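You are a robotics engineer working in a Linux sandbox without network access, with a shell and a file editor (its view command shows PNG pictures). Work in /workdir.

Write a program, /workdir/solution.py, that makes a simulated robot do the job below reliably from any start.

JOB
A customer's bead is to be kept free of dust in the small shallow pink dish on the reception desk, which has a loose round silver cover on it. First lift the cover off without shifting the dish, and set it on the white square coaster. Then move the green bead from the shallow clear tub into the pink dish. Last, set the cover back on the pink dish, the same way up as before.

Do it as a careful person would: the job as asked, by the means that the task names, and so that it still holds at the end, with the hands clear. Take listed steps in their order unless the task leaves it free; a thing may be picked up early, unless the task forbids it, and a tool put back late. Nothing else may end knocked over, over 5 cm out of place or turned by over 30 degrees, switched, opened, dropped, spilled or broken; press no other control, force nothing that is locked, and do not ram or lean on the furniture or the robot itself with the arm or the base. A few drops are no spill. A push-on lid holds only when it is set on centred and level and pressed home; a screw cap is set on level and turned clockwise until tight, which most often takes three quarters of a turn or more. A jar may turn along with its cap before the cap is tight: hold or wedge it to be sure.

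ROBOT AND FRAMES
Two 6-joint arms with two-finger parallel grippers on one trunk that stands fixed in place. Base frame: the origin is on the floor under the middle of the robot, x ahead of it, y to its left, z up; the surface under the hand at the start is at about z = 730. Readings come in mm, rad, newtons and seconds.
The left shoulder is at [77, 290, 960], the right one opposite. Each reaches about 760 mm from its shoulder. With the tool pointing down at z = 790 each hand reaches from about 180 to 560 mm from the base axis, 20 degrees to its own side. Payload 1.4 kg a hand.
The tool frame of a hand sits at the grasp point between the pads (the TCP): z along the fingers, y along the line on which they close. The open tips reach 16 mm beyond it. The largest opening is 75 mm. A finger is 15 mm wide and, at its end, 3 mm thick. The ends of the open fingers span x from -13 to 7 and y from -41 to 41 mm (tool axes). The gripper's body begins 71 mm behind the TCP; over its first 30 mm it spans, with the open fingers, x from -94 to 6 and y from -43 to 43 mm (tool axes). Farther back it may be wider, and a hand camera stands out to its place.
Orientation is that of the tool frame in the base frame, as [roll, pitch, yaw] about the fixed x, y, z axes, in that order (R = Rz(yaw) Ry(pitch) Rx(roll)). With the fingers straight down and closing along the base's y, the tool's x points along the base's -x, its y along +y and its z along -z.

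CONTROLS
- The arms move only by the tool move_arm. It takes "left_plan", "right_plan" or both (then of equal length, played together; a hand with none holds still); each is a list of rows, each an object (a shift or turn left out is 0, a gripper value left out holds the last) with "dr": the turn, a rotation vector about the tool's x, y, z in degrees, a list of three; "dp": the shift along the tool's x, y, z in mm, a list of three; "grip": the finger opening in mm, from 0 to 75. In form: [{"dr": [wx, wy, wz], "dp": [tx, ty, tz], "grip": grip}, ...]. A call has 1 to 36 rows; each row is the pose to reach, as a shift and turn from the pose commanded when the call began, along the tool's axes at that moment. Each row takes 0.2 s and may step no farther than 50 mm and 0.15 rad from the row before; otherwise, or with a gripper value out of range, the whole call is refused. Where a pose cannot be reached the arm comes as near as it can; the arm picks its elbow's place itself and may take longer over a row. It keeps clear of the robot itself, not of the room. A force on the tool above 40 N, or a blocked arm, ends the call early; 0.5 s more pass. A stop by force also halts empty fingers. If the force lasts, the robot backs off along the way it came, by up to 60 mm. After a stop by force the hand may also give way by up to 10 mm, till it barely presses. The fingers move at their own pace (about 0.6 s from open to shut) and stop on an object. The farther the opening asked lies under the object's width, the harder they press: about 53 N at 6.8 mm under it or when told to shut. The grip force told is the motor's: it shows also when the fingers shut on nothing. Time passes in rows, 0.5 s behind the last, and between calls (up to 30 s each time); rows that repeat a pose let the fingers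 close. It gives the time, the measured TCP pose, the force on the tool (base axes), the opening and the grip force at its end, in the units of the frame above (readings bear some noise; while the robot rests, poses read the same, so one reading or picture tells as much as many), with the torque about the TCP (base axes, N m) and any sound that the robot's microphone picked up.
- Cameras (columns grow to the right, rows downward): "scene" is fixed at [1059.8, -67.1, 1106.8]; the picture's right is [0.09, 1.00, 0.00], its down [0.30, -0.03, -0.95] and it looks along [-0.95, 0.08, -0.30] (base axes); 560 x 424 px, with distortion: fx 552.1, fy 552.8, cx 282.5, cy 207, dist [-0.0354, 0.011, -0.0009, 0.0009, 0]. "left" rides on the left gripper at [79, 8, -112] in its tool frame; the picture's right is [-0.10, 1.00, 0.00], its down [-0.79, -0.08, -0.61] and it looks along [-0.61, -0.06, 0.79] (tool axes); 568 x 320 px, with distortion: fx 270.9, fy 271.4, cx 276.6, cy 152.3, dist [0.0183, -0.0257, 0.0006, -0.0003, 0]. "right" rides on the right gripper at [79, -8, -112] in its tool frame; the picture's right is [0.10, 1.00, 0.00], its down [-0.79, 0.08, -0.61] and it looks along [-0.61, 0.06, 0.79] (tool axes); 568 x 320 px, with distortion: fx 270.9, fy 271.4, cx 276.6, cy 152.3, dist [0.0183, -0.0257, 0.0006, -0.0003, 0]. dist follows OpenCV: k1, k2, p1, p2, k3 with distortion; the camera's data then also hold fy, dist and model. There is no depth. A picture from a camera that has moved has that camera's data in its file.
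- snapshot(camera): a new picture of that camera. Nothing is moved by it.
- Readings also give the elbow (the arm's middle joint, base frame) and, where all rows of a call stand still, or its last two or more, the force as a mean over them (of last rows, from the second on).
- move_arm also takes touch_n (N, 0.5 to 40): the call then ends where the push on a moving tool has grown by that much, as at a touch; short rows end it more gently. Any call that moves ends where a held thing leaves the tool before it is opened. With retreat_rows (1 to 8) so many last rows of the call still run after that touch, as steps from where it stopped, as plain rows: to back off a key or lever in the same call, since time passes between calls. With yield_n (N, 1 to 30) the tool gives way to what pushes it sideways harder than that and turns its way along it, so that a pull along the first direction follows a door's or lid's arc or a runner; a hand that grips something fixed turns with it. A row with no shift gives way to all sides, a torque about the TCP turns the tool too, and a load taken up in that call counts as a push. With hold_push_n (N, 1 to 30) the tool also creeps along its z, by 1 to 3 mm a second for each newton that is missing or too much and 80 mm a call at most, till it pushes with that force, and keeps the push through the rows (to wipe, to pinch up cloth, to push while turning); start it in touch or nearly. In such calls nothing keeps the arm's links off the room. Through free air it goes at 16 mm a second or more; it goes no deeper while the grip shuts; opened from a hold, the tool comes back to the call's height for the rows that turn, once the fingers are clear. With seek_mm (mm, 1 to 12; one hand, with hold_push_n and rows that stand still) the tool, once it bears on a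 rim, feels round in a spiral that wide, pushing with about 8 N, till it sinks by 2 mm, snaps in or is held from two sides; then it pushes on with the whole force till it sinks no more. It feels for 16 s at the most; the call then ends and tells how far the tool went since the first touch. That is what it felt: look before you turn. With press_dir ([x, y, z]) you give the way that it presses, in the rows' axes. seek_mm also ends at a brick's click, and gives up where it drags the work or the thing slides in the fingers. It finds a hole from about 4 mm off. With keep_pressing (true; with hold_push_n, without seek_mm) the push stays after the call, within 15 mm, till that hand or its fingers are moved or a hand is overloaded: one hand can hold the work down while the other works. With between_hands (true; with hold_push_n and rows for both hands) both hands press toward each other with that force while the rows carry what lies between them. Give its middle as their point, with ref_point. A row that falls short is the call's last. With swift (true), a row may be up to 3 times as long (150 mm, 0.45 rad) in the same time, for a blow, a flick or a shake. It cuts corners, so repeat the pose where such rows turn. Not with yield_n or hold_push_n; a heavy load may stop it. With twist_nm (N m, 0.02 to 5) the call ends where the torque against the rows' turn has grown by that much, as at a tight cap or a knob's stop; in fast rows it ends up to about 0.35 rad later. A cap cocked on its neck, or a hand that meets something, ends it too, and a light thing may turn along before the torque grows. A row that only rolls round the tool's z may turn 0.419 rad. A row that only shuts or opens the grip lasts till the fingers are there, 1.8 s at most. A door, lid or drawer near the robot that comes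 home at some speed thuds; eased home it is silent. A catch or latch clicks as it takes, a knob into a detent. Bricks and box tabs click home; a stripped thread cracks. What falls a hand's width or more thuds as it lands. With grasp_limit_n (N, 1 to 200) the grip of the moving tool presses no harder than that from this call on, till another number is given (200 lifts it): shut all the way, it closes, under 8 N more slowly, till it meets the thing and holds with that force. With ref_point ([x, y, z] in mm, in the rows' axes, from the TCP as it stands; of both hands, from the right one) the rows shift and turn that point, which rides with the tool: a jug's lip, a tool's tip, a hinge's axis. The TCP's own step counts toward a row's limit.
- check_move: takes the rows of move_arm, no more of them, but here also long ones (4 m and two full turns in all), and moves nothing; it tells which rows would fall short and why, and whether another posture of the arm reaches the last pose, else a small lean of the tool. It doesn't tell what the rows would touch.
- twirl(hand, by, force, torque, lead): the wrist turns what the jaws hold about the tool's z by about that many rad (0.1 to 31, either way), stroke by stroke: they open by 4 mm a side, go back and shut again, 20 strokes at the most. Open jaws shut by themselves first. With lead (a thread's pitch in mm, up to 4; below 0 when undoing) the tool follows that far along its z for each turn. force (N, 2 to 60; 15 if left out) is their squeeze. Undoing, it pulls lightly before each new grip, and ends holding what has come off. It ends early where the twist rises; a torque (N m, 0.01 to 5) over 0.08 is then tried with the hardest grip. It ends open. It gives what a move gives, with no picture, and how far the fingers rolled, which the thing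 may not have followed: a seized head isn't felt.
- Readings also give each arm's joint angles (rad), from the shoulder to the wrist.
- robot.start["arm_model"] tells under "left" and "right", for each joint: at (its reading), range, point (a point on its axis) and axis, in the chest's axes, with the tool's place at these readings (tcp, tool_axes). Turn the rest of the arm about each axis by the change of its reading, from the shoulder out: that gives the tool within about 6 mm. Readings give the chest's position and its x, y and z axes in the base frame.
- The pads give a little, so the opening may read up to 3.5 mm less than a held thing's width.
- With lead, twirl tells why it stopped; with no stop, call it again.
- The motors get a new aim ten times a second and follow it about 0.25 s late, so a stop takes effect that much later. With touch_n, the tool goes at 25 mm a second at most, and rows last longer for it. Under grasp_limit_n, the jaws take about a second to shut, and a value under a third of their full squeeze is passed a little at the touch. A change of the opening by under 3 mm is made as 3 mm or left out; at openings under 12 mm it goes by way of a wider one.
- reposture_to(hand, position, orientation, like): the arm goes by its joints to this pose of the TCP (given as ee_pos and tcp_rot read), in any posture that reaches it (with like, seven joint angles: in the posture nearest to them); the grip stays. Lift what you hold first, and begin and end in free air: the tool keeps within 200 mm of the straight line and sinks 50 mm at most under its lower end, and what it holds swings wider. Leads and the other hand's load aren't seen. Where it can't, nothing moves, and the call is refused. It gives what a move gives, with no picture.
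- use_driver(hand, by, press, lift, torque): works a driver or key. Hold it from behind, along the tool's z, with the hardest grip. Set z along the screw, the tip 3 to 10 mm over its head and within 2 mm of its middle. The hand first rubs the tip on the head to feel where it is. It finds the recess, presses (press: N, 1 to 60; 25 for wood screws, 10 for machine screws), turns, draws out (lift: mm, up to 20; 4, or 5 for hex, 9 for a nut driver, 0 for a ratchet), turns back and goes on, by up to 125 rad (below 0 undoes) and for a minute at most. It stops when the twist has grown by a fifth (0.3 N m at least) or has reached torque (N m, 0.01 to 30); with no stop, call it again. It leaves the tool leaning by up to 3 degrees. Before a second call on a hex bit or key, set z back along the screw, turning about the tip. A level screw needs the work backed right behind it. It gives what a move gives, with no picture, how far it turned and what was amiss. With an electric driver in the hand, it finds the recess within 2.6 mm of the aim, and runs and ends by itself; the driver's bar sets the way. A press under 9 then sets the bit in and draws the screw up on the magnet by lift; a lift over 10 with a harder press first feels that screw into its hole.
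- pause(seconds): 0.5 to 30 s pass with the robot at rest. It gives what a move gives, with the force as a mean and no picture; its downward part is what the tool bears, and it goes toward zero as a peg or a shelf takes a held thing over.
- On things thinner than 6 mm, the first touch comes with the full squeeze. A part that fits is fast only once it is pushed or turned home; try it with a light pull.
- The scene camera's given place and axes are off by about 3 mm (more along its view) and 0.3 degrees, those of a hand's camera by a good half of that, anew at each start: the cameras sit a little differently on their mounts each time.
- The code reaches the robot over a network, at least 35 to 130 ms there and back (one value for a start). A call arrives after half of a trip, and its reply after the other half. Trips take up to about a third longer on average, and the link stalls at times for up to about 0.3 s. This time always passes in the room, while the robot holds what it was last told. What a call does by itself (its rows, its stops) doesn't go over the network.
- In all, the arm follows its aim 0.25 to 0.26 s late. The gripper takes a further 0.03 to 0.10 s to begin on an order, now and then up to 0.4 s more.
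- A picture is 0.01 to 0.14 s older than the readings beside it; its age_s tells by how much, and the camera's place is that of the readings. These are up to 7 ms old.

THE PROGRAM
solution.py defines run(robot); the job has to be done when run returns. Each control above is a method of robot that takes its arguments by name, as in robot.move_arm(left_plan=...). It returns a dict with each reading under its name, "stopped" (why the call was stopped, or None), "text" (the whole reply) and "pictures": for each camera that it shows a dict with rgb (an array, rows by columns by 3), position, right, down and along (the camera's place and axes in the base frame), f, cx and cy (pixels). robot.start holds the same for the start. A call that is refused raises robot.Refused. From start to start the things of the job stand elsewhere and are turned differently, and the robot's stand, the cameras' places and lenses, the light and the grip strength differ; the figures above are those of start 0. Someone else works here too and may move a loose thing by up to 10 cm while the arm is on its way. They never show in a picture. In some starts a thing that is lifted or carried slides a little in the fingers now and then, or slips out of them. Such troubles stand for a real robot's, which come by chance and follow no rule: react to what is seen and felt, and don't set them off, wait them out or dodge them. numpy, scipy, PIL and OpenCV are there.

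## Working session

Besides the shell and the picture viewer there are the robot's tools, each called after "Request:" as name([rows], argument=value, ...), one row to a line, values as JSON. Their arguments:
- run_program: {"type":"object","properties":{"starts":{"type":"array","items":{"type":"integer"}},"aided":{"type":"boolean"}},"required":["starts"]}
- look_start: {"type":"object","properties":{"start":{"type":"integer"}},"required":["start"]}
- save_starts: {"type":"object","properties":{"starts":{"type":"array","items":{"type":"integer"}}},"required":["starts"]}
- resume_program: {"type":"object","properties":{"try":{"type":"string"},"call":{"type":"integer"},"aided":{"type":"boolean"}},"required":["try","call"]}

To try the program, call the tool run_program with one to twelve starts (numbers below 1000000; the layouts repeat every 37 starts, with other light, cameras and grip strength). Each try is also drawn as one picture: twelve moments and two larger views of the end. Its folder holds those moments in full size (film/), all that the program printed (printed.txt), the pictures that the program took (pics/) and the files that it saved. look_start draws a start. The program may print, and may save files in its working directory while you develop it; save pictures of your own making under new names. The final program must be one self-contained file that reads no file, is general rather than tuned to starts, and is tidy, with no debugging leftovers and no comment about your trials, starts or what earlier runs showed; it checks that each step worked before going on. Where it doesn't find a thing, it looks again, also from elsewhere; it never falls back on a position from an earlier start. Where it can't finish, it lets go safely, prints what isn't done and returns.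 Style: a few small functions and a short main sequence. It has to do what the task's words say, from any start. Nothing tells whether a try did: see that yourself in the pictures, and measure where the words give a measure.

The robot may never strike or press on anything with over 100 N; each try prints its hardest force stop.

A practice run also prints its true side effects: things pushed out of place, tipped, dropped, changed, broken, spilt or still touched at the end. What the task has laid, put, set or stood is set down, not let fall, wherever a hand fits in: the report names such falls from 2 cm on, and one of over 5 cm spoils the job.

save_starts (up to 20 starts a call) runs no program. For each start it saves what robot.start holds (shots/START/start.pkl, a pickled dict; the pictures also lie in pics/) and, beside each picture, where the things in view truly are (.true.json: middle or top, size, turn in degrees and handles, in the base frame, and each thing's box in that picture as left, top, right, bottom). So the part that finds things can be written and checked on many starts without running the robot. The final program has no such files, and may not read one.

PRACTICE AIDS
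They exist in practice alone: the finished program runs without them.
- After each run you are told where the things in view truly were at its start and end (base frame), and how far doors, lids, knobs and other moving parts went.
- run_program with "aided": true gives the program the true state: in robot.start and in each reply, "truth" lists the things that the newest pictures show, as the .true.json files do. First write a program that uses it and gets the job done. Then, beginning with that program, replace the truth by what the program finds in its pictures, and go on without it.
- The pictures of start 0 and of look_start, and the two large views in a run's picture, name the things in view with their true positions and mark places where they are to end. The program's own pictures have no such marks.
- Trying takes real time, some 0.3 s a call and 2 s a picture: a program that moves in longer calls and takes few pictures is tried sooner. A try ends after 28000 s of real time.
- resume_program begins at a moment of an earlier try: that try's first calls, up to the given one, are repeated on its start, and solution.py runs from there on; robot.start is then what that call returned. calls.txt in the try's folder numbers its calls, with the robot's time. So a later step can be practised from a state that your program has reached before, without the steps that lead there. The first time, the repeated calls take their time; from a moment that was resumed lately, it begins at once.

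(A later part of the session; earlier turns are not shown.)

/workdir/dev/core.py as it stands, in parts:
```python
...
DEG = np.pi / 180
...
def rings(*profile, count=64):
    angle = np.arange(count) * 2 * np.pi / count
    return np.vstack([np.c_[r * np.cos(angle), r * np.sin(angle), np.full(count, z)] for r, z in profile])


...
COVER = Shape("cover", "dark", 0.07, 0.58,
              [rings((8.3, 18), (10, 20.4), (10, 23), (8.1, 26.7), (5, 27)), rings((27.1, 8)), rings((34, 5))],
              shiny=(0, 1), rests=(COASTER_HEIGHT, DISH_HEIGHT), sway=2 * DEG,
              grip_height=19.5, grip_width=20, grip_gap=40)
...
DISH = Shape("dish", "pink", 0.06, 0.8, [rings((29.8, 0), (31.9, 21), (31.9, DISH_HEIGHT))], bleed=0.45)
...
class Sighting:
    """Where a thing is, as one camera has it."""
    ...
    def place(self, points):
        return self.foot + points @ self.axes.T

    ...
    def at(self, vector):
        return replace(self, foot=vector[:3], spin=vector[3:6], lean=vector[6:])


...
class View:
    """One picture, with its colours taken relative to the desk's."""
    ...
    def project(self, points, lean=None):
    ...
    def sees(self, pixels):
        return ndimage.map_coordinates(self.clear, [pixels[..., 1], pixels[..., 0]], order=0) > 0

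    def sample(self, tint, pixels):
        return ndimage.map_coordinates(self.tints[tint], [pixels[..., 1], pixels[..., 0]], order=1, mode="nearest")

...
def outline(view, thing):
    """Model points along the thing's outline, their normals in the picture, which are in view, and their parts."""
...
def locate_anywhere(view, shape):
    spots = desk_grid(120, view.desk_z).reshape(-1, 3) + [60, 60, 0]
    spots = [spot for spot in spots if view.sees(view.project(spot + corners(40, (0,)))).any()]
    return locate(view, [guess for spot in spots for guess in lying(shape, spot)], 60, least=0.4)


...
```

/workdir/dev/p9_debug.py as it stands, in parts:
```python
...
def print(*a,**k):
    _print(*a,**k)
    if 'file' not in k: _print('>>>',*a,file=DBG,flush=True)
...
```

View /workdir/dev/check021_a.png

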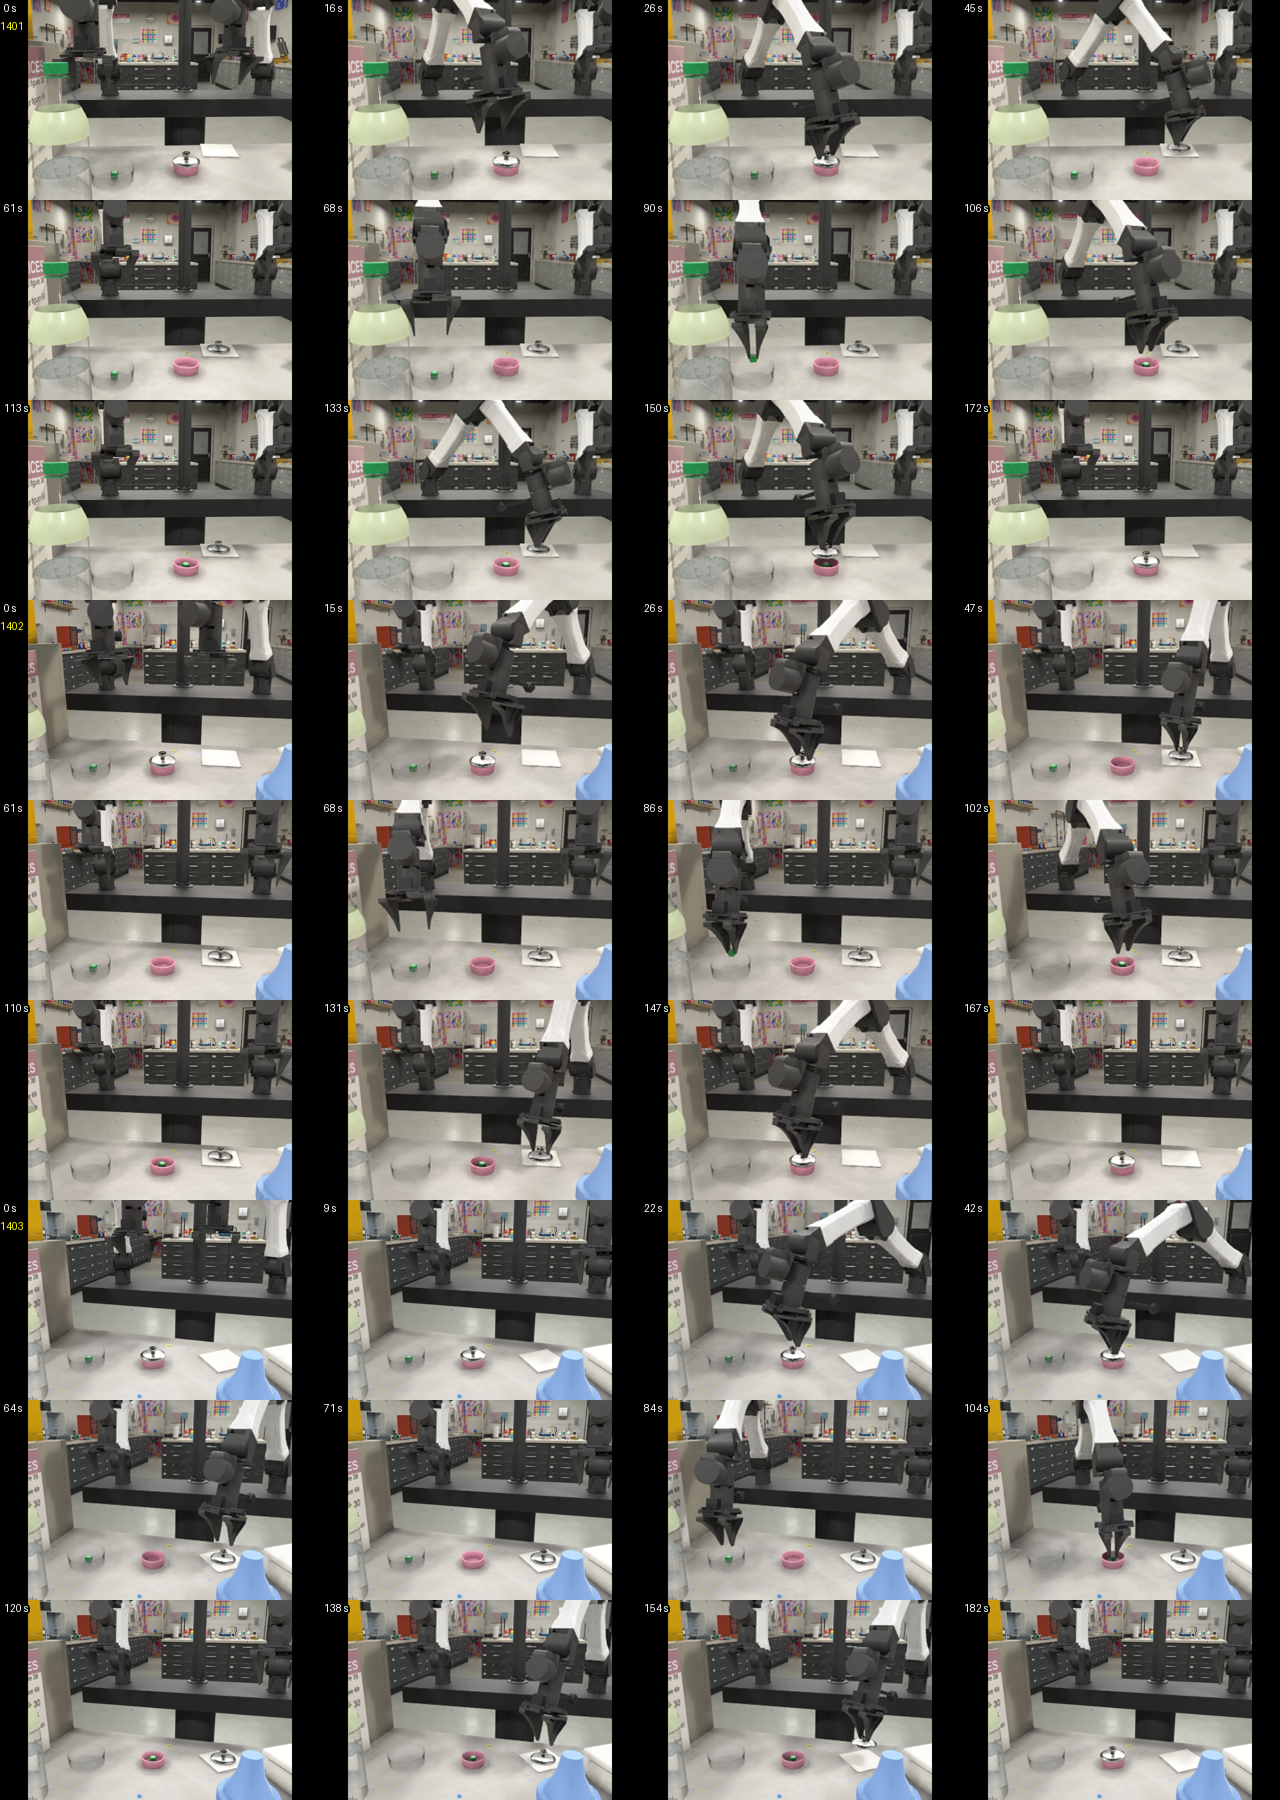

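View /workdir/dev/check021_b.png

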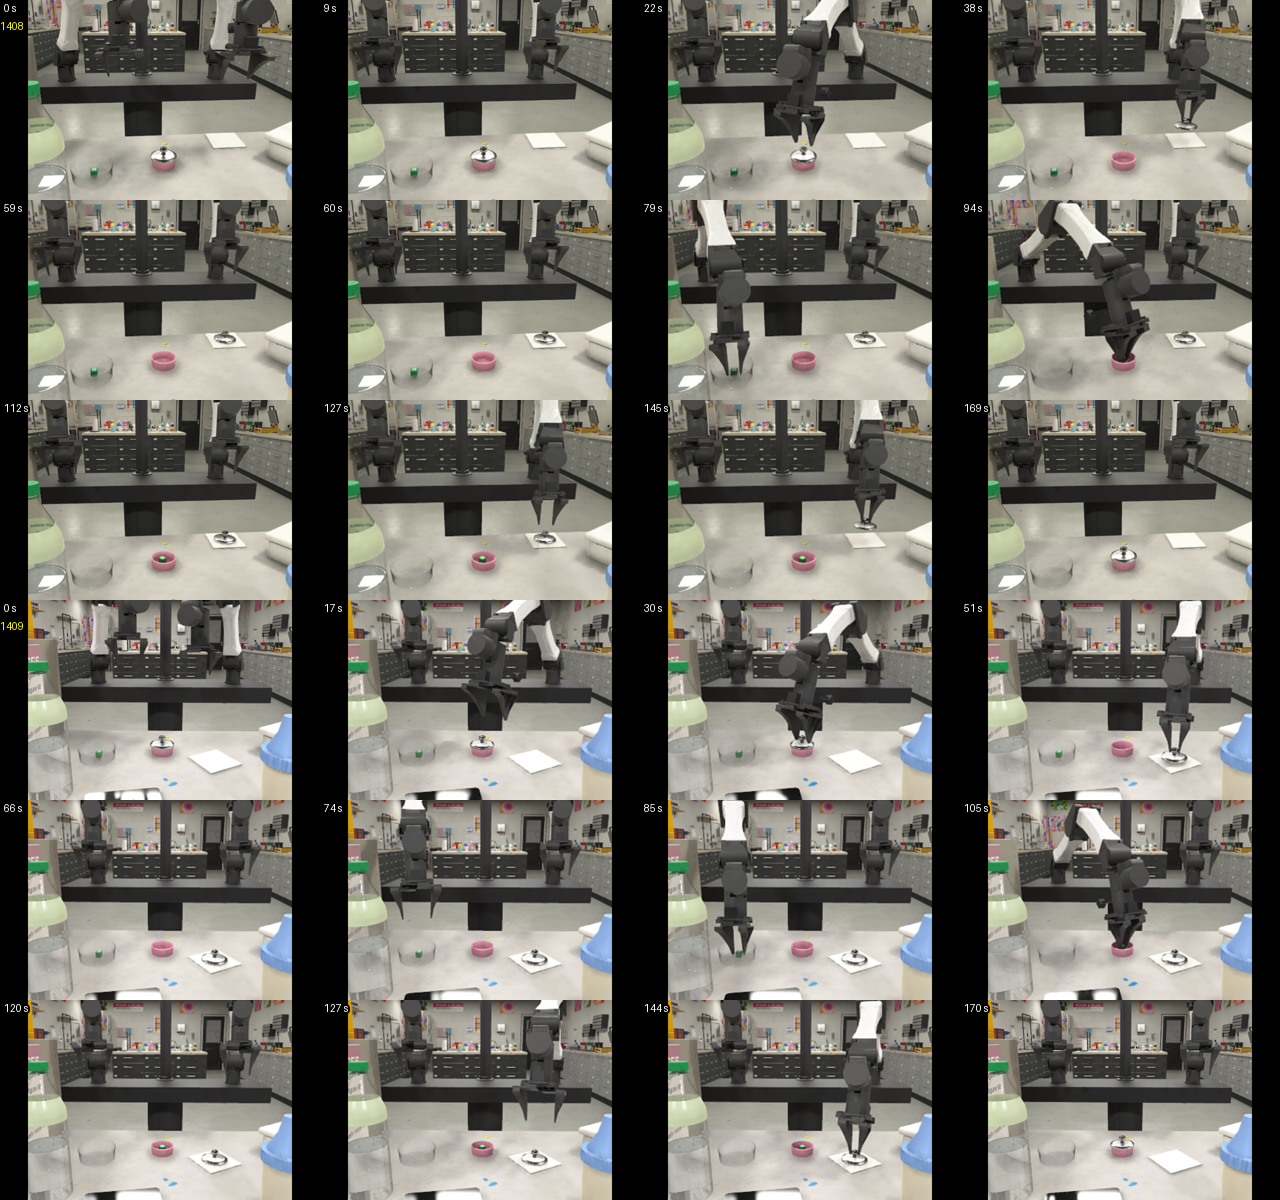

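View /workdir/dev/check021_c.png

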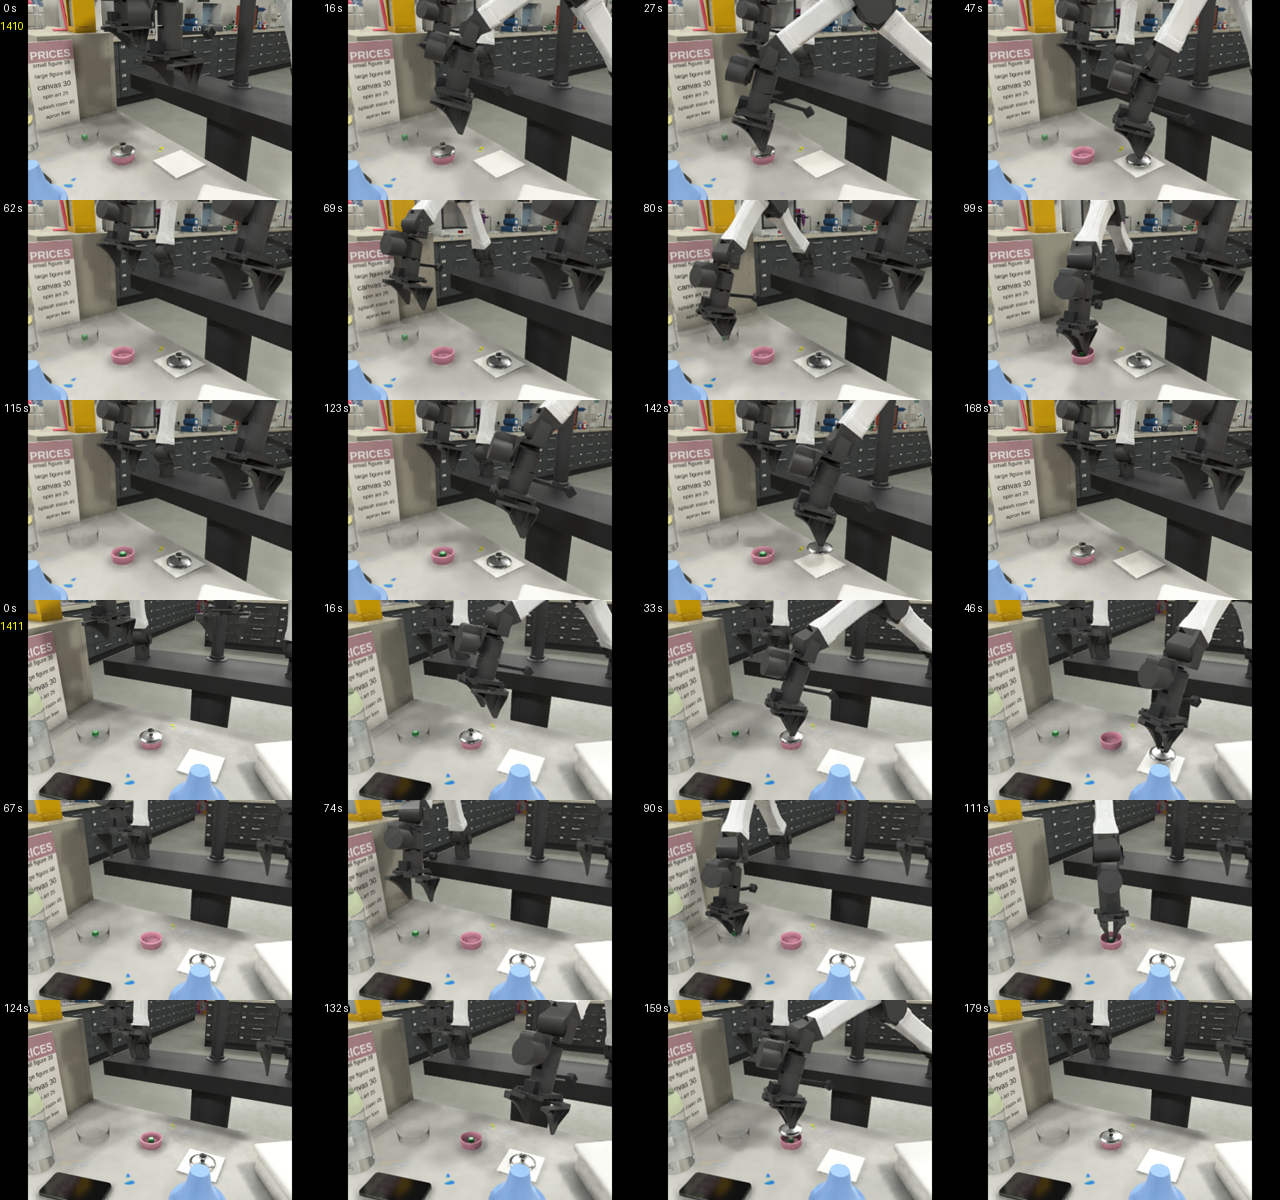

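Request:
run_program(starts=[1412,1413,1414,1415,1416,1417,1418,1419,1420,1421,1422,1423], aided=false)

```text
start 1412: the program ran to its end; ended at 191 s after 103 calls; force stops 0; side effects: none; picture: runs/022_start1412/film.png
truly, at the start (base frame, mm): plug middle [450.0, -10.0, 766.0], turned -90.0 degrees; blank coaster middle [500.0, 122.0, 732.0], turned 61.0 degrees; letter bead middle [490.0, -180.0, 742.0], turned -90.0 degrees; resin mould middle [450.0, -10.0, 741.0], turned -90.0 degrees; lidded tub middle [494.0, -184.0, 749.0], turned -90.0 degrees; price stand middle [520.0, -323.0, 880.0], turned -178.0 degrees; lid middle [659.0, -234.0, 993.0], turned -90.0 degrees; water bottle middle [659.0, -234.0, 864.0], turned -90.0 degrees; block frame middle [350.0, -487.0, 1120.0], turned -98.0 degrees; mobile phone middle [686.0, -83.0, 734.0], turned 10.0 degrees
truly, at the end (base frame, mm): plug middle [452.0, -10.0, 766.0], turned -81.0 degrees; blank coaster middle [500.0, 122.0, 732.0], turned 61.0 degrees; resin mould middle [450.0, -10.0, 741.0], turned -90.0 degrees; price stand middle [520.0, -323.0, 880.0], turned -178.0 degrees; lidded tub middle [494.0, -184.0, 749.0], turned -90.0 degrees; block frame middle [350.0, -487.0, 1120.0], turned -98.0 degrees; craft case lid middle [498.0, 469.0, 791.0], turned to -0.0 degrees (shut 0.0, open 115.0); craft case middle [498.0, 469.0, 755.0], turned -58.0 degrees; water bottle middle [659.0, -234.0, 864.0], turned -90.0 degrees; drink flask lid middle [712.0, 207.0, 878.0], turned -90.0 degrees
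truly, parts that move: craft case lid turns from 0 (shut) to 115 (open) degrees: -0 at the start, -0 to -0 on the way, -0 at the end
Done: the bead lies in the dish and the cover is back on it.

start 1413: the program ran to its end; ended at 178 s after 92 calls; force stops 0; side effects: none; picture: runs/022_start1413/film.png
truly, at the start (base frame, mm): plug middle [500.0, 40.0, 766.0], turned -90.0 degrees; blank coaster middle [419.0, 234.0, 732.0], turned -40.0 degrees; letter bead middle [540.0, -130.0, 742.0], turned -90.0 degrees; resin mould middle [500.0, 40.0, 741.0], turned -90.0 degrees; lidded tub middle [544.0, -134.0, 749.0], turned -90.0 degrees; price stand middle [570.0, -273.0, 880.0], turned -178.0 degrees; water bottle middle [709.0, -184.0, 864.0], turned -90.0 degrees
truly, at the end (base frame, mm): plug middle [501.0, 40.0, 766.0], turned -77.0 degrees; blank coaster middle [419.0, 234.0, 732.0], turned -40.0 degrees; resin mould middle [500.0, 40.0, 741.0], turned -90.0 degrees; price stand middle [570.0, -273.0, 880.0], turned -178.0 degrees; lidded tub middle [544.0, -134.0, 749.0], turned -90.0 degrees; craft case lid middle [548.0, 519.0, 791.0], turned to -0.0 degrees (shut 0.0, open 115.0); craft case middle [548.0, 519.0, 755.0], turned -58.0 degrees; water bottle middle [709.0, -184.0, 864.0], turned -90.0 degrees
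truly, parts that move: craft case lid turns from 0 (shut) to 115 (open) degrees: -0 at the start, -0 to -0 on the way, -0 at the end
Done: the bead lies in the dish and the cover is back on it.

start 1414: the program ran to its end; ended at 167 s after 84 calls; force stops 0; side effects: none; picture: runs/022_start1414/film.png
truly, at the start (base frame, mm): plug middle [450.0, -60.0, 766.0], turned -90.0 degrees; blank coaster middle [418.0, 122.0, 732.0], turned 70.0 degrees; letter bead middle [490.0, -230.0, 742.0], turned -90.0 degrees; resin mould middle [450.0, -60.0, 741.0], turned -90.0 degrees; price stand middle [520.0, -373.0, 880.0], turned -178.0 degrees; lidded tub middle [494.0, -234.0, 749.0], turned -90.0 degrees; lid middle [659.0, -284.0, 993.0], turned -90.0 degrees; block frame middle [350.0, -537.0, 1120.0], turned -98.0 degrees; water bottle middle [659.0, -284.0, 864.0], turned -90.0 degrees; mobile phone middle [686.0, -133.0, 734.0], turned 10.0 degrees
truly, at the end (base frame, mm): plug middle [449.0, -60.0, 766.0], turned -85.0 degrees; blank coaster middle [418.0, 121.0, 732.0], turned 71.0 degrees; resin mould middle [450.0, -61.0, 741.0], turned -90.0 degrees; price stand middle [520.0, -373.0, 880.0], turned -178.0 degrees; lidded tub middle [494.0, -234.0, 749.0], turned -90.0 degrees; craft case lid middle [498.0, 419.0, 791.0], turned to -0.0 degrees (shut 0.0, open 115.0); craft case middle [498.0, 419.0, 755.0], turned -58.0 degrees; block frame middle [350.0, -537.0, 1120.0], turned -98.0 degrees; lid middle [659.0, -284.0, 993.0], turned -90.0 degrees; water bottle middle [659.0, -284.0, 864.0], turned -90.0 degrees; drink flask lid middle [712.0, 157.0, 878.0], turned -90.0 degrees
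truly, parts that move: craft case lid turns from 0 (shut) to 115 (open) degrees: -0 at the start, -0 to -0 on the way, -0 at the end
Done: the bead lies in the dish and the cover is back on it.

start 1415: the program ran to its end; ended at 210 s after 111 calls; force stops 0; side effects: none; picture: runs/022_start1415/film.png
truly, at the start (base frame, mm): plug middle [550.0, -10.0, 766.0], turned -90.0 degrees; blank coaster middle [565.0, 134.0, 732.0], turned 37.0 degrees; letter bead middle [590.0, -180.0, 742.0], turned -90.0 degrees; resin mould middle [550.0, -10.0, 741.0], turned -90.0 degrees; lidded tub middle [594.0, -184.0, 749.0], turned -90.0 degrees; price stand middle [620.0, -323.0, 880.0], turned -178.0 degrees; block frame middle [450.0, -487.0, 1120.0], turned -98.0 degrees
truly, at the end (base frame, mm): plug middle [550.0, -9.0, 766.0], turned -85.0 degrees; blank coaster middle [565.0, 134.0, 732.0], turned 37.0 degrees; resin mould middle [550.0, -10.0, 741.0], turned -90.0 degrees; block frame middle [450.0, -487.0, 1120.0], turned -98.0 degrees; price stand middle [620.0, -323.0, 880.0], turned -178.0 degrees; lidded tub middle [594.0, -184.0, 749.0], turned -90.0 degrees; craft case lid middle [598.0, 469.0, 791.0], turned to -0.0 degrees (shut 0.0, open 115.0); craft case middle [598.0, 469.0, 755.0], turned -58.0 degrees
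truly, parts that move: craft case lid turns from 0 (shut) to 115 (open) degrees: -0 at the start, -0 to -0 on the way, -0 at the end
Done: the bead lies in the dish and the cover is back on it.

start 1416: the program ran to its end; ended at 175 s after 92 calls; force stops 0; side effects: none; picture: runs/022_start1416/film.png
truly, at the start (base frame, mm): plug middle [450.0, -60.0, 766.0], turned -90.0 degrees; blank coaster middle [361.0, 73.0, 732.0], turned -98.0 degrees; letter bead middle [490.0, -230.0, 742.0], turned -90.0 degrees; resin mould middle [450.0, -60.0, 741.0], turned -90.0 degrees; price stand middle [520.0, -373.0, 880.0], turned -178.0 degrees; lidded tub middle [494.0, -234.0, 749.0], turned -90.0 degrees; block frame middle [350.0, -537.0, 1120.0], turned -98.0 degrees; lid middle [659.0, -284.0, 993.0], turned -90.0 degrees; water bottle middle [659.0, -284.0, 864.0], turned -90.0 degrees; craft case lid middle [498.0, 419.0, 791.0], turned to -0.0 degrees (shut 0.0, open 115.0); drink flask lid middle [712.0, 157.0, 878.0], turned -90.0 degrees; craft case middle [498.0, 419.0, 755.0], turned -58.0 degrees; drink flask middle [712.0, 157.0, 793.0], turned -90.0 degrees
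truly, at the end (base frame, mm): plug middle [449.0, -60.0, 766.0], turned -77.0 degrees; blank coaster middle [361.0, 73.0, 732.0], turned -98.0 degrees; resin mould middle [450.0, -60.0, 741.0], turned -90.0 degrees; price stand middle [520.0, -373.0, 880.0], turned -178.0 degrees; lidded tub middle [494.0, -234.0, 749.0], turned -90.0 degrees; craft case lid middle [498.0, 419.0, 791.0], turned to -0.0 degrees (shut 0.0, open 115.0); craft case middle [498.0, 419.0, 755.0], turned -58.0 degrees; block frame middle [350.0, -537.0, 1120.0], turned -98.0 degrees; lid middle [659.0, -284.0, 993.0], turned -90.0 degrees; water bottle middle [659.0, -284.0, 864.0], turned -90.0 degrees; drink flask lid middle [712.0, 157.0, 878.0], turned -90.0 degrees
truly, parts that move: craft case lid turns from 0 (shut) to 115 (open) degrees: -0 at the start, -0 to -0 on the way, -0 at the end
Done: the bead lies in the dish and the cover is back on it.

start 1417: the program ran to its end; ended at 192 s after 99 calls; force stops 0; side effects: none; picture: runs/022_start1417/film.png
truly, at the start (base frame, mm): plug middle [500.0, 40.0, 766.0], turned -90.0 degrees; blank coaster middle [482.0, 237.0, 732.0], turned -31.0 degrees; letter bead middle [540.0, -130.0, 742.0], turned -90.0 degrees; resin mould middle [500.0, 40.0, 741.0], turned -90.0 degrees; lidded tub middle [544.0, -134.0, 749.0], turned -90.0 degrees; price stand middle [570.0, -273.0, 880.0], turned -178.0 degrees; lid middle [709.0, -184.0, 993.0], turned -90.0 degrees; water bottle middle [709.0, -184.0, 864.0], turned -90.0 degrees
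truly, at the end (base frame, mm): plug middle [501.0, 39.0, 766.0], turned -80.0 degrees; blank coaster middle [482.0, 237.0, 732.0], turned -31.0 degrees; resin mould middle [500.0, 40.0, 741.0], turned -90.0 degrees; price stand middle [570.0, -273.0, 880.0], turned -178.0 degrees; lidded tub middle [544.0, -134.0, 749.0], turned -90.0 degrees; craft case lid middle [548.0, 519.0, 791.0], turned to -0.0 degrees (shut 0.0, open 115.0); craft case middle [548.0, 519.0, 755.0], turned -58.0 degrees; lid middle [709.0, -184.0, 993.0], turned -90.0 degrees; water bottle middle [709.0, -184.0, 864.0], turned -90.0 degrees
truly, parts that move: craft case lid turns from 0 (shut) to 115 (open) degrees: -0 at the start, -0 to -0 on the way, -0 at the end
Done: the bead lies in the dish and the cover is back on it.

start 1418: the program ran to its end; ended at 185 s after 94 calls; force stops 0; side effects: none; picture: runs/022_start1418/film.png
truly, at the start (base frame, mm): plug middle [500.0, -10.0, 766.0], turned -90.0 degrees; blank coaster middle [598.0, 156.0, 732.0], turned -39.0 degrees; letter bead middle [540.0, -180.0, 742.0], turned -90.0 degrees; resin mould middle [500.0, -10.0, 741.0], turned -90.0 degrees; price stand middle [570.0, -323.0, 880.0], turned -178.0 degrees; lidded tub middle [544.0, -184.0, 749.0], turned -90.0 degrees; lid middle [709.0, -234.0, 993.0], turned -90.0 degrees; water bottle middle [709.0, -234.0, 864.0], turned -90.0 degrees
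truly, at the end (base frame, mm): plug middle [500.0, -10.0, 766.0], turned -93.0 degrees; blank coaster middle [598.0, 156.0, 732.0], turned -39.0 degrees; resin mould middle [500.0, -10.0, 741.0], turned -90.0 degrees; price stand middle [570.0, -323.0, 880.0], turned -178.0 degrees; lidded tub middle [544.0, -184.0, 749.0], turned -90.0 degrees; craft case lid middle [548.0, 469.0, 791.0], turned to -0.0 degrees (shut 0.0, open 115.0); craft case middle [548.0, 469.0, 755.0], turned -58.0 degrees; lid middle [709.0, -234.0, 993.0], turned -90.0 degrees; water bottle middle [709.0, -234.0, 864.0], turned -90.0 degrees
truly, parts that move: craft case lid turns from 0 (shut) to 115 (open) degrees: -0 at the start, -0 to -0 on the way, -0 at the end
Done: the bead lies in the dish and the cover is back on it.

start 1419: the program ran to its end; ended at 174 s after 94 calls; force stops 0; side effects: none; picture: runs/022_start1419/film.png
truly, at the start (base frame, mm): plug middle [500.0, 40.0, 766.0], turned -90.0 degrees; blank coaster middle [415.0, 175.0, 732.0], turned -86.0 degrees; letter bead middle [540.0, -130.0, 742.0], turned -90.0 degrees; resin mould middle [500.0, 40.0, 741.0], turned -90.0 degrees; price stand middle [570.0, -273.0, 880.0], turned -178.0 degrees; lidded tub middle [544.0, -134.0, 749.0], turned -90.0 degrees; lid middle [709.0, -184.0, 993.0], turned -90.0 degrees; water bottle middle [709.0, -184.0, 864.0], turned -90.0 degrees; drink flask lid middle [762.0, 257.0, 878.0], turned -90.0 degrees; craft case lid middle [548.0, 519.0, 791.0], turned to -0.0 degrees (shut 0.0, open 115.0); drink flask middle [762.0, 257.0, 793.0], turned -90.0 degrees; mobile phone middle [736.0, -33.0, 734.0], turned 10.0 degrees
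truly, at the end (base frame, mm): plug middle [500.0, 39.0, 766.0], turned -105.0 degrees; blank coaster middle [415.0, 175.0, 732.0], turned -86.0 degrees; resin mould middle [500.0, 39.0, 741.0], turned -90.0 degrees; price stand middle [570.0, -273.0, 880.0], turned -178.0 degrees; lidded tub middle [544.0, -134.0, 749.0], turned -90.0 degrees; craft case lid middle [548.0, 519.0, 791.0], turned to -0.0 degrees (shut 0.0, open 115.0); craft case middle [548.0, 519.0, 755.0], turned -58.0 degrees; lid middle [709.0, -184.0, 993.0], turned -90.0 degrees; water bottle middle [709.0, -184.0, 864.0], turned -90.0 degrees
truly, parts that move: craft case lid turns from 0 (shut) to 115 (open) degrees: -0 at the start, -0 to -0 on the way, -0 at the end
Done: the bead lies in the dish and the cover is back on it.

start 1420: the program ran to its end; ended at 269 s after 134 calls; force stops 0; side effects: none; picture: runs/022_start1420/film.png
truly, at the start (base frame, mm): plug middle [450.0, -60.0, 766.0], turned -90.0 degrees; blank coaster middle [495.0, 123.0, 732.0], turned -98.0 degrees; letter bead middle [490.0, -230.0, 742.0], turned -90.0 degrees; resin mould middle [450.0, -60.0, 741.0], turned -90.0 degrees; lidded tub middle [494.0, -234.0, 749.0], turned -90.0 degrees; price stand middle [520.0, -373.0, 880.0], turned -178.0 degrees; lid middle [659.0, -284.0, 993.0], turned -90.0 degrees; block frame middle [350.0, -537.0, 1120.0], turned -98.0 degrees; drink flask lid middle [712.0, 157.0, 878.0], turned -90.0 degrees; craft case lid middle [498.0, 419.0, 791.0], turned to -0.0 degrees (shut 0.0, open 115.0); water bottle middle [659.0, -284.0, 864.0], turned -90.0 degrees; drink flask middle [712.0, 157.0, 793.0], turned -90.0 degrees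; craft case middle [498.0, 419.0, 755.0], turned -58.0 degrees
truly, at the end (base frame, mm): plug middle [450.0, -60.0, 766.0], turned -91.0 degrees; blank coaster middle [495.0, 123.0, 732.0], turned -98.0 degrees; resin mould middle [450.0, -60.0, 741.0], turned -90.0 degrees; price stand middle [520.0, -373.0, 880.0], turned -178.0 degrees; lidded tub middle [494.0, -234.0, 749.0], turned -90.0 degrees; craft case lid middle [498.0, 419.0, 791.0], turned to -0.0 degrees (shut 0.0, open 115.0); craft case middle [498.0, 419.0, 755.0], turned -58.0 degrees; block frame middle [350.0, -537.0, 1120.0], turned -98.0 degrees; lid middle [659.0, -284.0, 993.0], turned -90.0 degrees; water bottle middle [659.0, -284.0, 864.0], turned -90.0 degrees; drink flask lid middle [712.0, 157.0, 878.0], turned -90.0 degrees
truly, parts that move: craft case lid turns from 0 (shut) to 115 (open) degrees: -0 at the start, -0 to -0 on the way, -0 at the end
While setting the cover back on the dish: the cover is not where it was.
While setting the cover back on the dish: the cover is not where it was.
Done: the bead lies in the dish and the cover is back on it.

start 1421: the program ran to its end; ended at 162 s after 85 calls; force stops 0; side effects: none; picture: runs/022_start1421/film.png
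truly, at the start (base frame, mm): plug middle [450.0, -10.0, 766.0], turned -90.0 degrees; blank coaster middle [346.0, 121.0, 732.0], turned -15.0 degrees; letter bead middle [490.0, -180.0, 742.0], turned -90.0 degrees; resin mould middle [450.0, -10.0, 741.0], turned -90.0 degrees; price stand middle [520.0, -323.0, 880.0], turned -178.0 degrees; block frame middle [350.0, -487.0, 1120.0], turned -98.0 degrees; lidded tub middle [494.0, -184.0, 749.0], turned -90.0 degrees; lid middle [659.0, -234.0, 993.0], turned -90.0 degrees; water bottle middle [659.0, -234.0, 864.0], turned -90.0 degrees; drink flask lid middle [712.0, 207.0, 878.0], turned -90.0 degrees; craft case lid middle [498.0, 469.0, 791.0], turned to -0.0 degrees (shut 0.0, open 115.0); drink flask middle [712.0, 207.0, 793.0], turned -90.0 degrees
truly, at the end (base frame, mm): plug middle [451.0, -11.0, 766.0], turned -84.0 degrees; blank coaster middle [346.0, 121.0, 732.0], turned -15.0 degrees; resin mould middle [450.0, -10.0, 741.0], turned -90.0 degrees; price stand middle [520.0, -323.0, 880.0], turned -178.0 degrees; lidded tub middle [494.0, -184.0, 749.0], turned -90.0 degrees; block frame middle [350.0, -487.0, 1120.0], turned -98.0 degrees; craft case lid middle [498.0, 469.0, 791.0], turned to -0.0 degrees (shut 0.0, open 115.0); craft case middle [498.0, 469.0, 755.0], turned -58.0 degrees; lid middle [659.0, -234.0, 993.0], turned -90.0 degrees; water bottle middle [659.0, -234.0, 864.0], turned -90.0 degrees; drink flask lid middle [712.0, 207.0, 878.0], turned -90.0 degrees
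truly, parts that move: craft case lid turns from 0 (shut) to 115 (open) degrees: -0 at the start, -0 to -0 on the way, -0 at the end
Done: the bead lies in the dish and the cover is back on it.

start 1422: the program ran to its end; ended at 191 s after 101 calls; force stops 0; side effects: none; picture: runs/022_start1422/film.png
truly, at the start (base frame, mm): plug middle [500.0, -60.0, 766.0], turned -90.0 degrees; blank coaster middle [414.0, 107.0, 732.0], turned 120.0 degrees; letter bead middle [540.0, -230.0, 742.0], turned -90.0 degrees; resin mould middle [500.0, -60.0, 741.0], turned -90.0 degrees; lidded tub middle [544.0, -234.0, 749.0], turned -90.0 degrees; price stand middle [570.0, -373.0, 880.0], turned -178.0 degrees; block frame middle [400.0, -537.0, 1120.0], turned -98.0 degrees; water bottle middle [709.0, -284.0, 864.0], turned -90.0 degrees
truly, at the end (base frame, mm): plug middle [500.0, -60.0, 766.0], turned -100.0 degrees; blank coaster middle [414.0, 107.0, 732.0], turned 120.0 degrees; letter bead middle [499.0, -62.0, 742.0], turned -67.0 degrees; resin mould middle [500.0, -60.0, 741.0], turned -90.0 degrees; price stand middle [570.0, -373.0, 880.0], turned -178.0 degrees; lidded tub middle [544.0, -234.0, 749.0], turned -90.0 degrees; craft case lid middle [548.0, 419.0, 791.0], turned to -0.0 degrees (shut 0.0, open 115.0); block frame middle [400.0, -537.0, 1120.0], turned -98.0 degrees; craft case middle [548.0, 419.0, 755.0], turned -58.0 degrees; water bottle middle [709.0, -284.0, 864.0], turned -90.0 degrees
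truly, parts that move: craft case lid turns from 0 (shut) to 115 (open) degrees: -0 at the start, -0 to -0 on the way, -0 at the end
Done: the bead lies in the dish and the cover is back on it.

start 1423: the program ran to its end; ended at 196 s after 99 calls; force stops 0; side effects: none; picture: runs/022_start1423/film.png
truly, at the start (base frame, mm): plug middle [450.0, -10.0, 766.0], turned -90.0 degrees; blank coaster middle [543.0, 171.0, 732.0], turned -100.0 degrees; letter bead middle [490.0, -180.0, 742.0], turned -90.0 degrees; resin mould middle [450.0, -10.0, 741.0], turned -90.0 degrees; lidded tub middle [494.0, -184.0, 749.0], turned -90.0 degrees; price stand middle [520.0, -323.0, 880.0], turned -178.0 degrees; lid middle [659.0, -234.0, 993.0], turned -90.0 degrees; water bottle middle [659.0, -234.0, 864.0], turned -90.0 degrees; block frame middle [350.0, -487.0, 1120.0], turned -98.0 degrees; mobile phone middle [686.0, -83.0, 734.0], turned 10.0 degrees; drink flask lid middle [712.0, 207.0, 878.0], turned -90.0 degrees; craft case lid middle [498.0, 469.0, 791.0], turned to -0.0 degrees (shut 0.0, open 115.0); drink flask middle [712.0, 207.0, 793.0], turned -90.0 degrees
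truly, at the end (base frame, mm): plug middle [450.0, -10.0, 766.0], turned -92.0 degrees; blank coaster middle [543.0, 171.0, 732.0], turned -100.0 degrees; resin mould middle [450.0, -10.0, 741.0], turned -90.0 degrees; price stand middle [520.0, -323.0, 880.0], turned -178.0 degrees; lidded tub middle [494.0, -184.0, 749.0], turned -90.0 degrees; block frame middle [350.0, -487.0, 1120.0], turned -98.0 degrees; craft case lid middle [498.0, 469.0, 791.0], turned to -0.0 degrees (shut 0.0, open 115.0); craft case middle [498.0, 469.0, 755.0], turned -58.0 degrees; lid middle [659.0, -234.0, 993.0], turned -90.0 degrees; water bottle middle [659.0, -234.0, 864.0], turned -90.0 degrees; drink flask lid middle [712.0, 207.0, 878.0], turned -90.0 degrees
truly, parts that move: craft case lid turns from 0 (shut) to 115 (open) degrees: -0 at the start, -0 to -0 on the way, -0 at the end
Done: the bead lies in the dish and the cover is back on it.
```

View /workdir/runs/022_start1420/film.png

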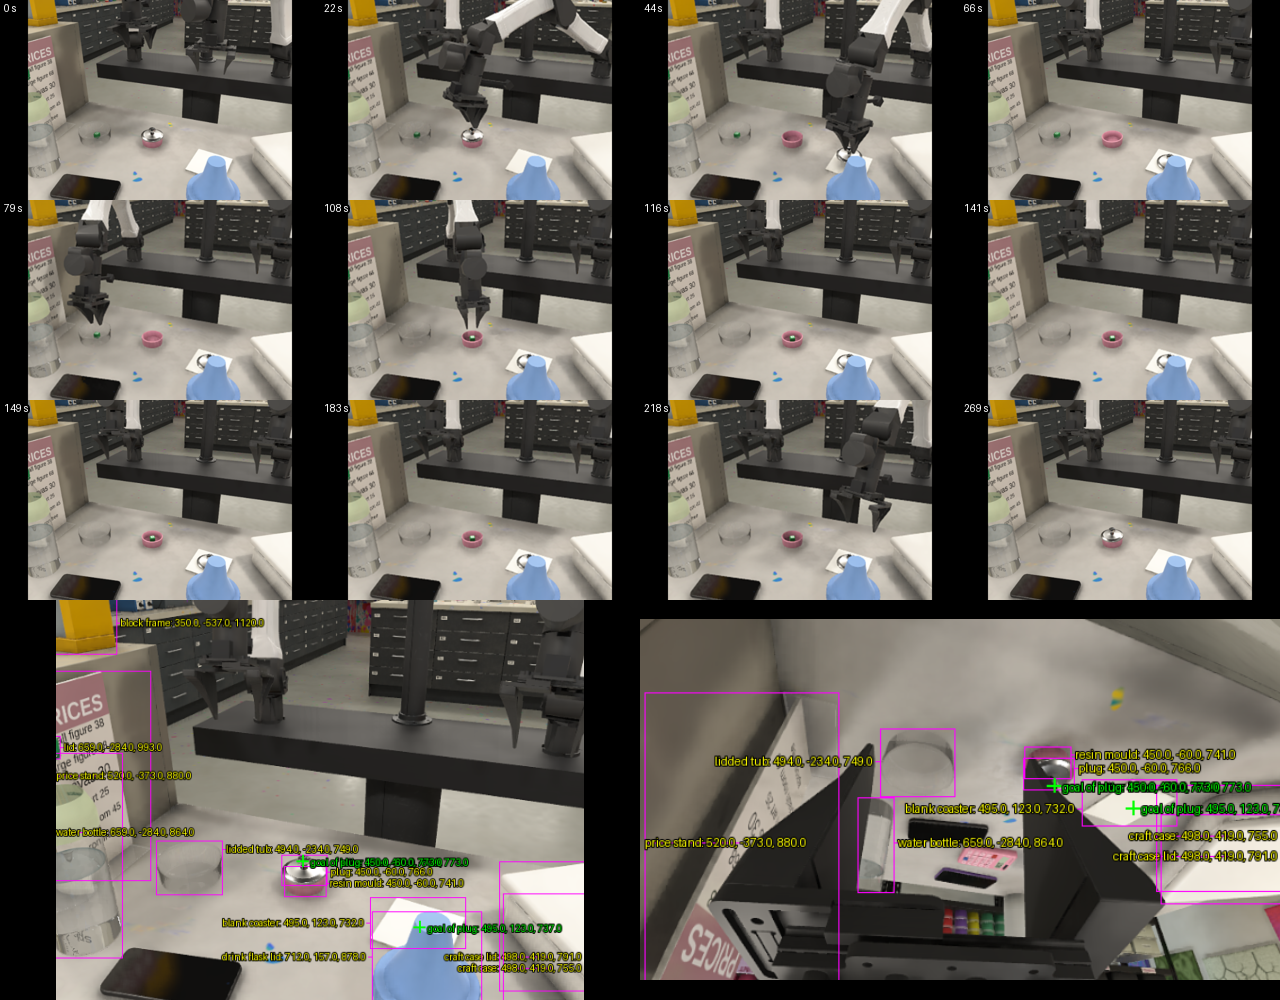

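```bash
cd /workdir/runs/022_start1420 && sed -n 55,112p calls.txt | cut -c1-110; ls pics | grep png | tr '\n' ' '; cat pics/$(ls pics | grep json | tail -1)
```

```text
55 112.0 s move_arm
56 112.1 s snapshot
57 115.5 s move_arm
58 115.6 s snapshot
59 116.3 s snapshot
60 120.6 s move_arm
61 120.7 s snapshot
62 122.9 s move_arm
63 123.1 s snapshot
64 128.6 s move_arm
65 128.7 s snapshot
66 132.6 s snapshot
67 136.8 s move_arm
68 137.0 s snapshot
69 140.6 s move_arm
70 140.8 s snapshot
71 141.4 s snapshot
72 145.4 s move_arm
73 145.6 s snapshot
74 148.9 s move_arm
75 149.0 s snapshot
76 149.7 s snapshot
77 154.2 s move_arm
78 154.3 s snapshot
79 156.3 s move_arm
80 156.4 s snapshot
81 162.1 s move_arm
82 164.3 s move_arm
83 164.5 s snapshot
84 166.8 s move_arm
85 172.2 s move_arm
86 172.4 s snapshot
87 174.7 s move_arm
88 178.8 s move_arm
89 179.1 s snapshot
90 182.8 s move_arm
91 185.1 s move_arm
92 185.2 s snapshot
93 187.5 s move_arm
94 190.1 s move_arm
95 190.3 s snapshot
96 192.6 s move_arm
97 196.4 s move_arm
98 196.5 s snapshot
99 199.8 s move_arm
100 202.0 s move_arm
101 202.2 s snapshot
102 204.5 s move_arm
103 207.2 s move_arm
104 207.3 s snapshot
105 209.6 s move_arm
106 214.5 s move_arm
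107 214.7 s snapshot
108 217.9 s move_arm
109 218.1 s snapshot
110 220.9 s move_arm
111 224.2 s move_arm
112 224.3 s snapshot
000_left.png 000_right.png 000_scene.png 003_scene.png 004_scene.png 006_left.png 009_left.png 013_left.png 015_left.png 019_left.png 026_left.png 028_left.png 031_left.png 038_left.png 041_scene.png 042_scene.png 044_right.png 047_right.png 051_right.png 055_right.png 060_right.png 063_right.png 070_right.png 073_scene.png 074_scene.png 076_right.png 079_right.png 081_scene.png 082_scene.png 084_left.png 087_scene.png 088_scene.png 090_right.png 092_scene.png 093_scene.png 095_right.png 097_right.png 101_left.png 105_left.png 108_left.png 112_left.png 115_left.png 119_right.png 122_left.png 126_left.png 129_left.png 132_left.png 135_left.png 137_left.png 142_left.png 147_left.png 149_left.png 152_left.png 159_left.png {"position": [338.3, 60.4, 920.0], "right": [0.7363, 0.676, 0.03], "down": [0.3668, -0.4358, 0.8219], "along": [0.5687, -0.5942, -0.5688], "f": 270.9, "cx": 276.6, "cy": 152.3, "fy": 271.4, "dist": [0.0183, -0.0257, 0.0006, -0.0003, 0], "model": "radial", "age_s": 0.021}
```

```bash
cd /workdir/dev && cat > t26.py <<'EOF'
import json,sys,numpy as np,cv2
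from PIL import Image
from core import *
d='/workdir/runs/022_start1420/pics/'
def pic(n):
    import os
    j=d+n+'.json' if os.path.exists(d+n+'.json') else d+'000_scene.json'
    p=json.load(open(j)); p['rgb']=np.array(Image.open(d+n+'.png').convert('RGB')); return p
tiles=[]
for n in ('074_scene','093_scene'):
    p=pic(n); v=View(p); t=locate_anywhere(v,COVER)
    print(n,t and (t.foot.round(1),round(t.match,2),round(t.shown,2),round(t.score,2)))
    im=cv2.resize(p['rgb'],None,fx=2,fy=2,interpolation=cv2.INTER_CUBIC)
    if t:
        pts=outline(v,t)[0]
        for q in v.project(t.place(pts),t.lean): cv2.circle(im,(int(q[0]*2+.5),int(q[1]*2+.5)),1,(255,0,0),-1)
    tiles.append(im[440:848])
row=np.hstack([pic('079_right')['rgb'],pic('097_right')['rgb']])[:,:1120]
Image.fromarray(np.vstack([tiles[0],row])).save('z26.png')
EOF
python3 t26.py
```

```text
074_scene (array([483.7, -46.2, 750.5]), np.float64(0.69), np.float64(0.82), np.float64(0.79))
093_scene (array([466.4, -51.7, 734.6]), np.float64(0.63), np.float64(0.81), np.float64(0.74))
```

View /workdir/dev/z26.png

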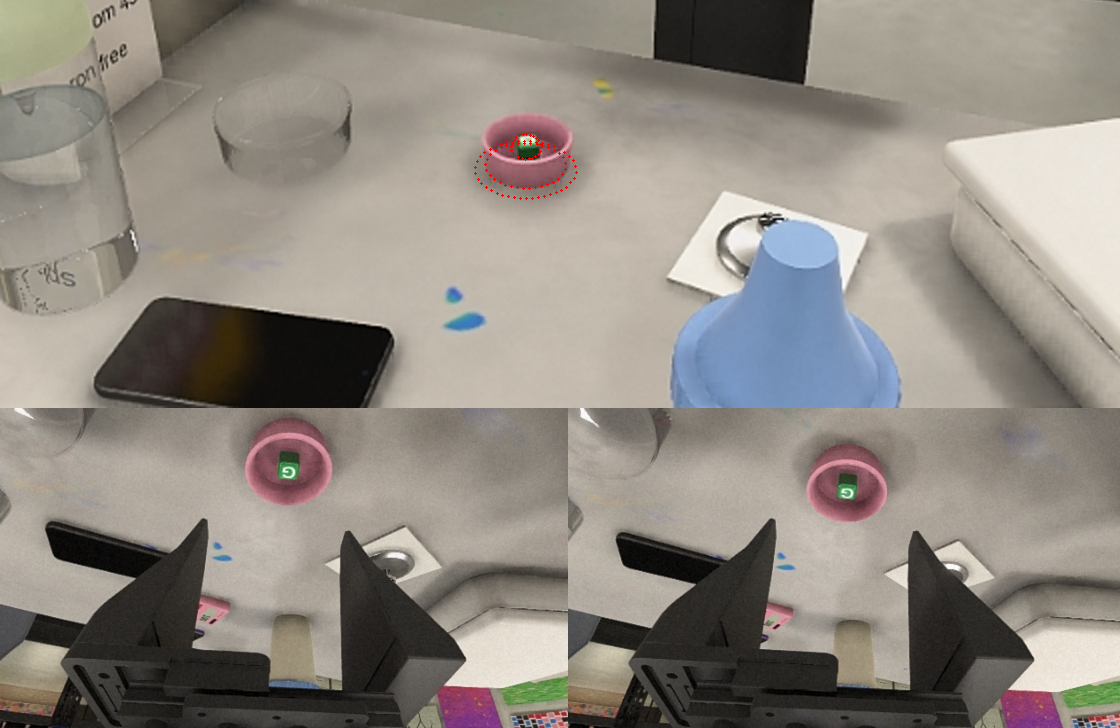

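```bash
cd /workdir/dev && ls ../runs/*/log.pkl | cut -d/ -f3 | cut -d_ -f1 | uniq -c | tr '\n' ' '; cat > t27.py <<'EOF'
import glob,pickle,json,numpy as np
from PIL import Image
from core import *
FACE=rings((14,13),(20,11),(26,8),count=24)
def share(v,t):
    px=v.project(t.place(FACE),t.lean); ok=v.sees(px)
    return np.mean((v.sample('pink',px)>DISH.contrast)[ok]) if ok.any() else 0, ok.mean()
rows=[]
for f in sorted(glob.glob('../runs/01[4-9]_*/log.pkl')+glob.glob('../runs/020_*/log.pkl')):
    try: L=pickle.load(open(f,'rb'))
    except Exception as e: print(f,e); continue
    for e in L:
        fits=[x for x in e['fits'] if x['name']=='cover' and x['fit'] is not None]
        if not fits or 'cover' not in e['truth']: continue
        v=View(e['pic'],*e['args'])
        for x in fits:
            v.clear=np.unpackbits(x['clear'])[:v.clear.size].reshape(v.clear.shape)
            t=Sighting(COVER,np.zeros(3)).at(x['fit'])
            s,ok=share(v,t)
            rows.append((s,ok,np.linalg.norm(t.foot-e['truth']['cover'][:3]),t.tilt/DEG,f.split('/')[2],e['n'],'hand' if e['args'] else 'scene'))
print(len(rows),'fits; pink share percentiles',np.percentile([r[0] for r in rows],[50,90,99,100]).round(2))
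for r in sorted(rows,reverse=True)[:12]: print('%.2f seen %.2f err %.0f tilt %.0f'%r[:4],*r[4:])
print('large errors:')
for r in sorted(rows,key=lambda r:-r[2])[:6]: print('%.2f seen %.2f err %.0f tilt %.0f'%r[:4],*r[4:])
d='/workdir/runs/022_start1420/pics/'
for n in ('074_scene','093_scene'):
    p=json.load(open(d+'000_scene.json')); p['rgb']=np.array(Image.open(d+n+'.png').convert('RGB'))
    v=View(p); print(n,share(v,locate_anywhere(v,COVER)))
EOF
python3 t27.py
```

```text
      1 003       3 004       1 005      10 006       2 007       9 008       5 009       8 013       6 014       8 015       9 016      12 017      12 018      12 019       8 020 1388 fits; pink share percentiles [0.   0.   0.   0.85]
0.85 seen 1.00 err 152 tilt 1 019_start322 93 scene
0.07 seen 1.00 err 14 tilt 23 016_start15 88 scene
0.06 seen 1.00 err 37 tilt 1 014_start33 73 scene
0.02 seen 0.89 err 4 tilt 0 020_start22 91 hand
0.01 seen 0.93 err 8 tilt 0 016_start16 108 hand
0.01 seen 1.00 err 35 tilt 35 016_start17 98 scene
0.01 seen 1.00 err 34 tilt 1 020_start33 4 scene
0.01 seen 1.00 err 3 tilt 1 018_start312 8 hand
0.01 seen 1.00 err 2 tilt 1 018_start316 4 scene
0.00 seen 1.00 err 42 tilt 1 016_start14 32 scene
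0.00 seen 1.00 err 38 tilt 0 019_start320 59 scene
0.00 seen 1.00 err 36 tilt 40 017_start305 112 hand
large errors:
0.85 seen 1.00 err 152 tilt 1 019_start322 93 scene
0.00 seen 1.00 err 42 tilt 1 016_start14 32 scene
0.00 seen 1.00 err 38 tilt 0 019_start320 59 scene
0.06 seen 1.00 err 37 tilt 1 014_start33 73 scene
0.00 seen 0.90 err 37 tilt 40 017_start305 121 hand
0.00 seen 0.92 err 37 tilt 40 017_start305 120 hand
074_scene (np.float64(0.8472222222222222), np.float64(1.0))
093_scene (np.float64(0.8333333333333334), np.float64(1.0))
```

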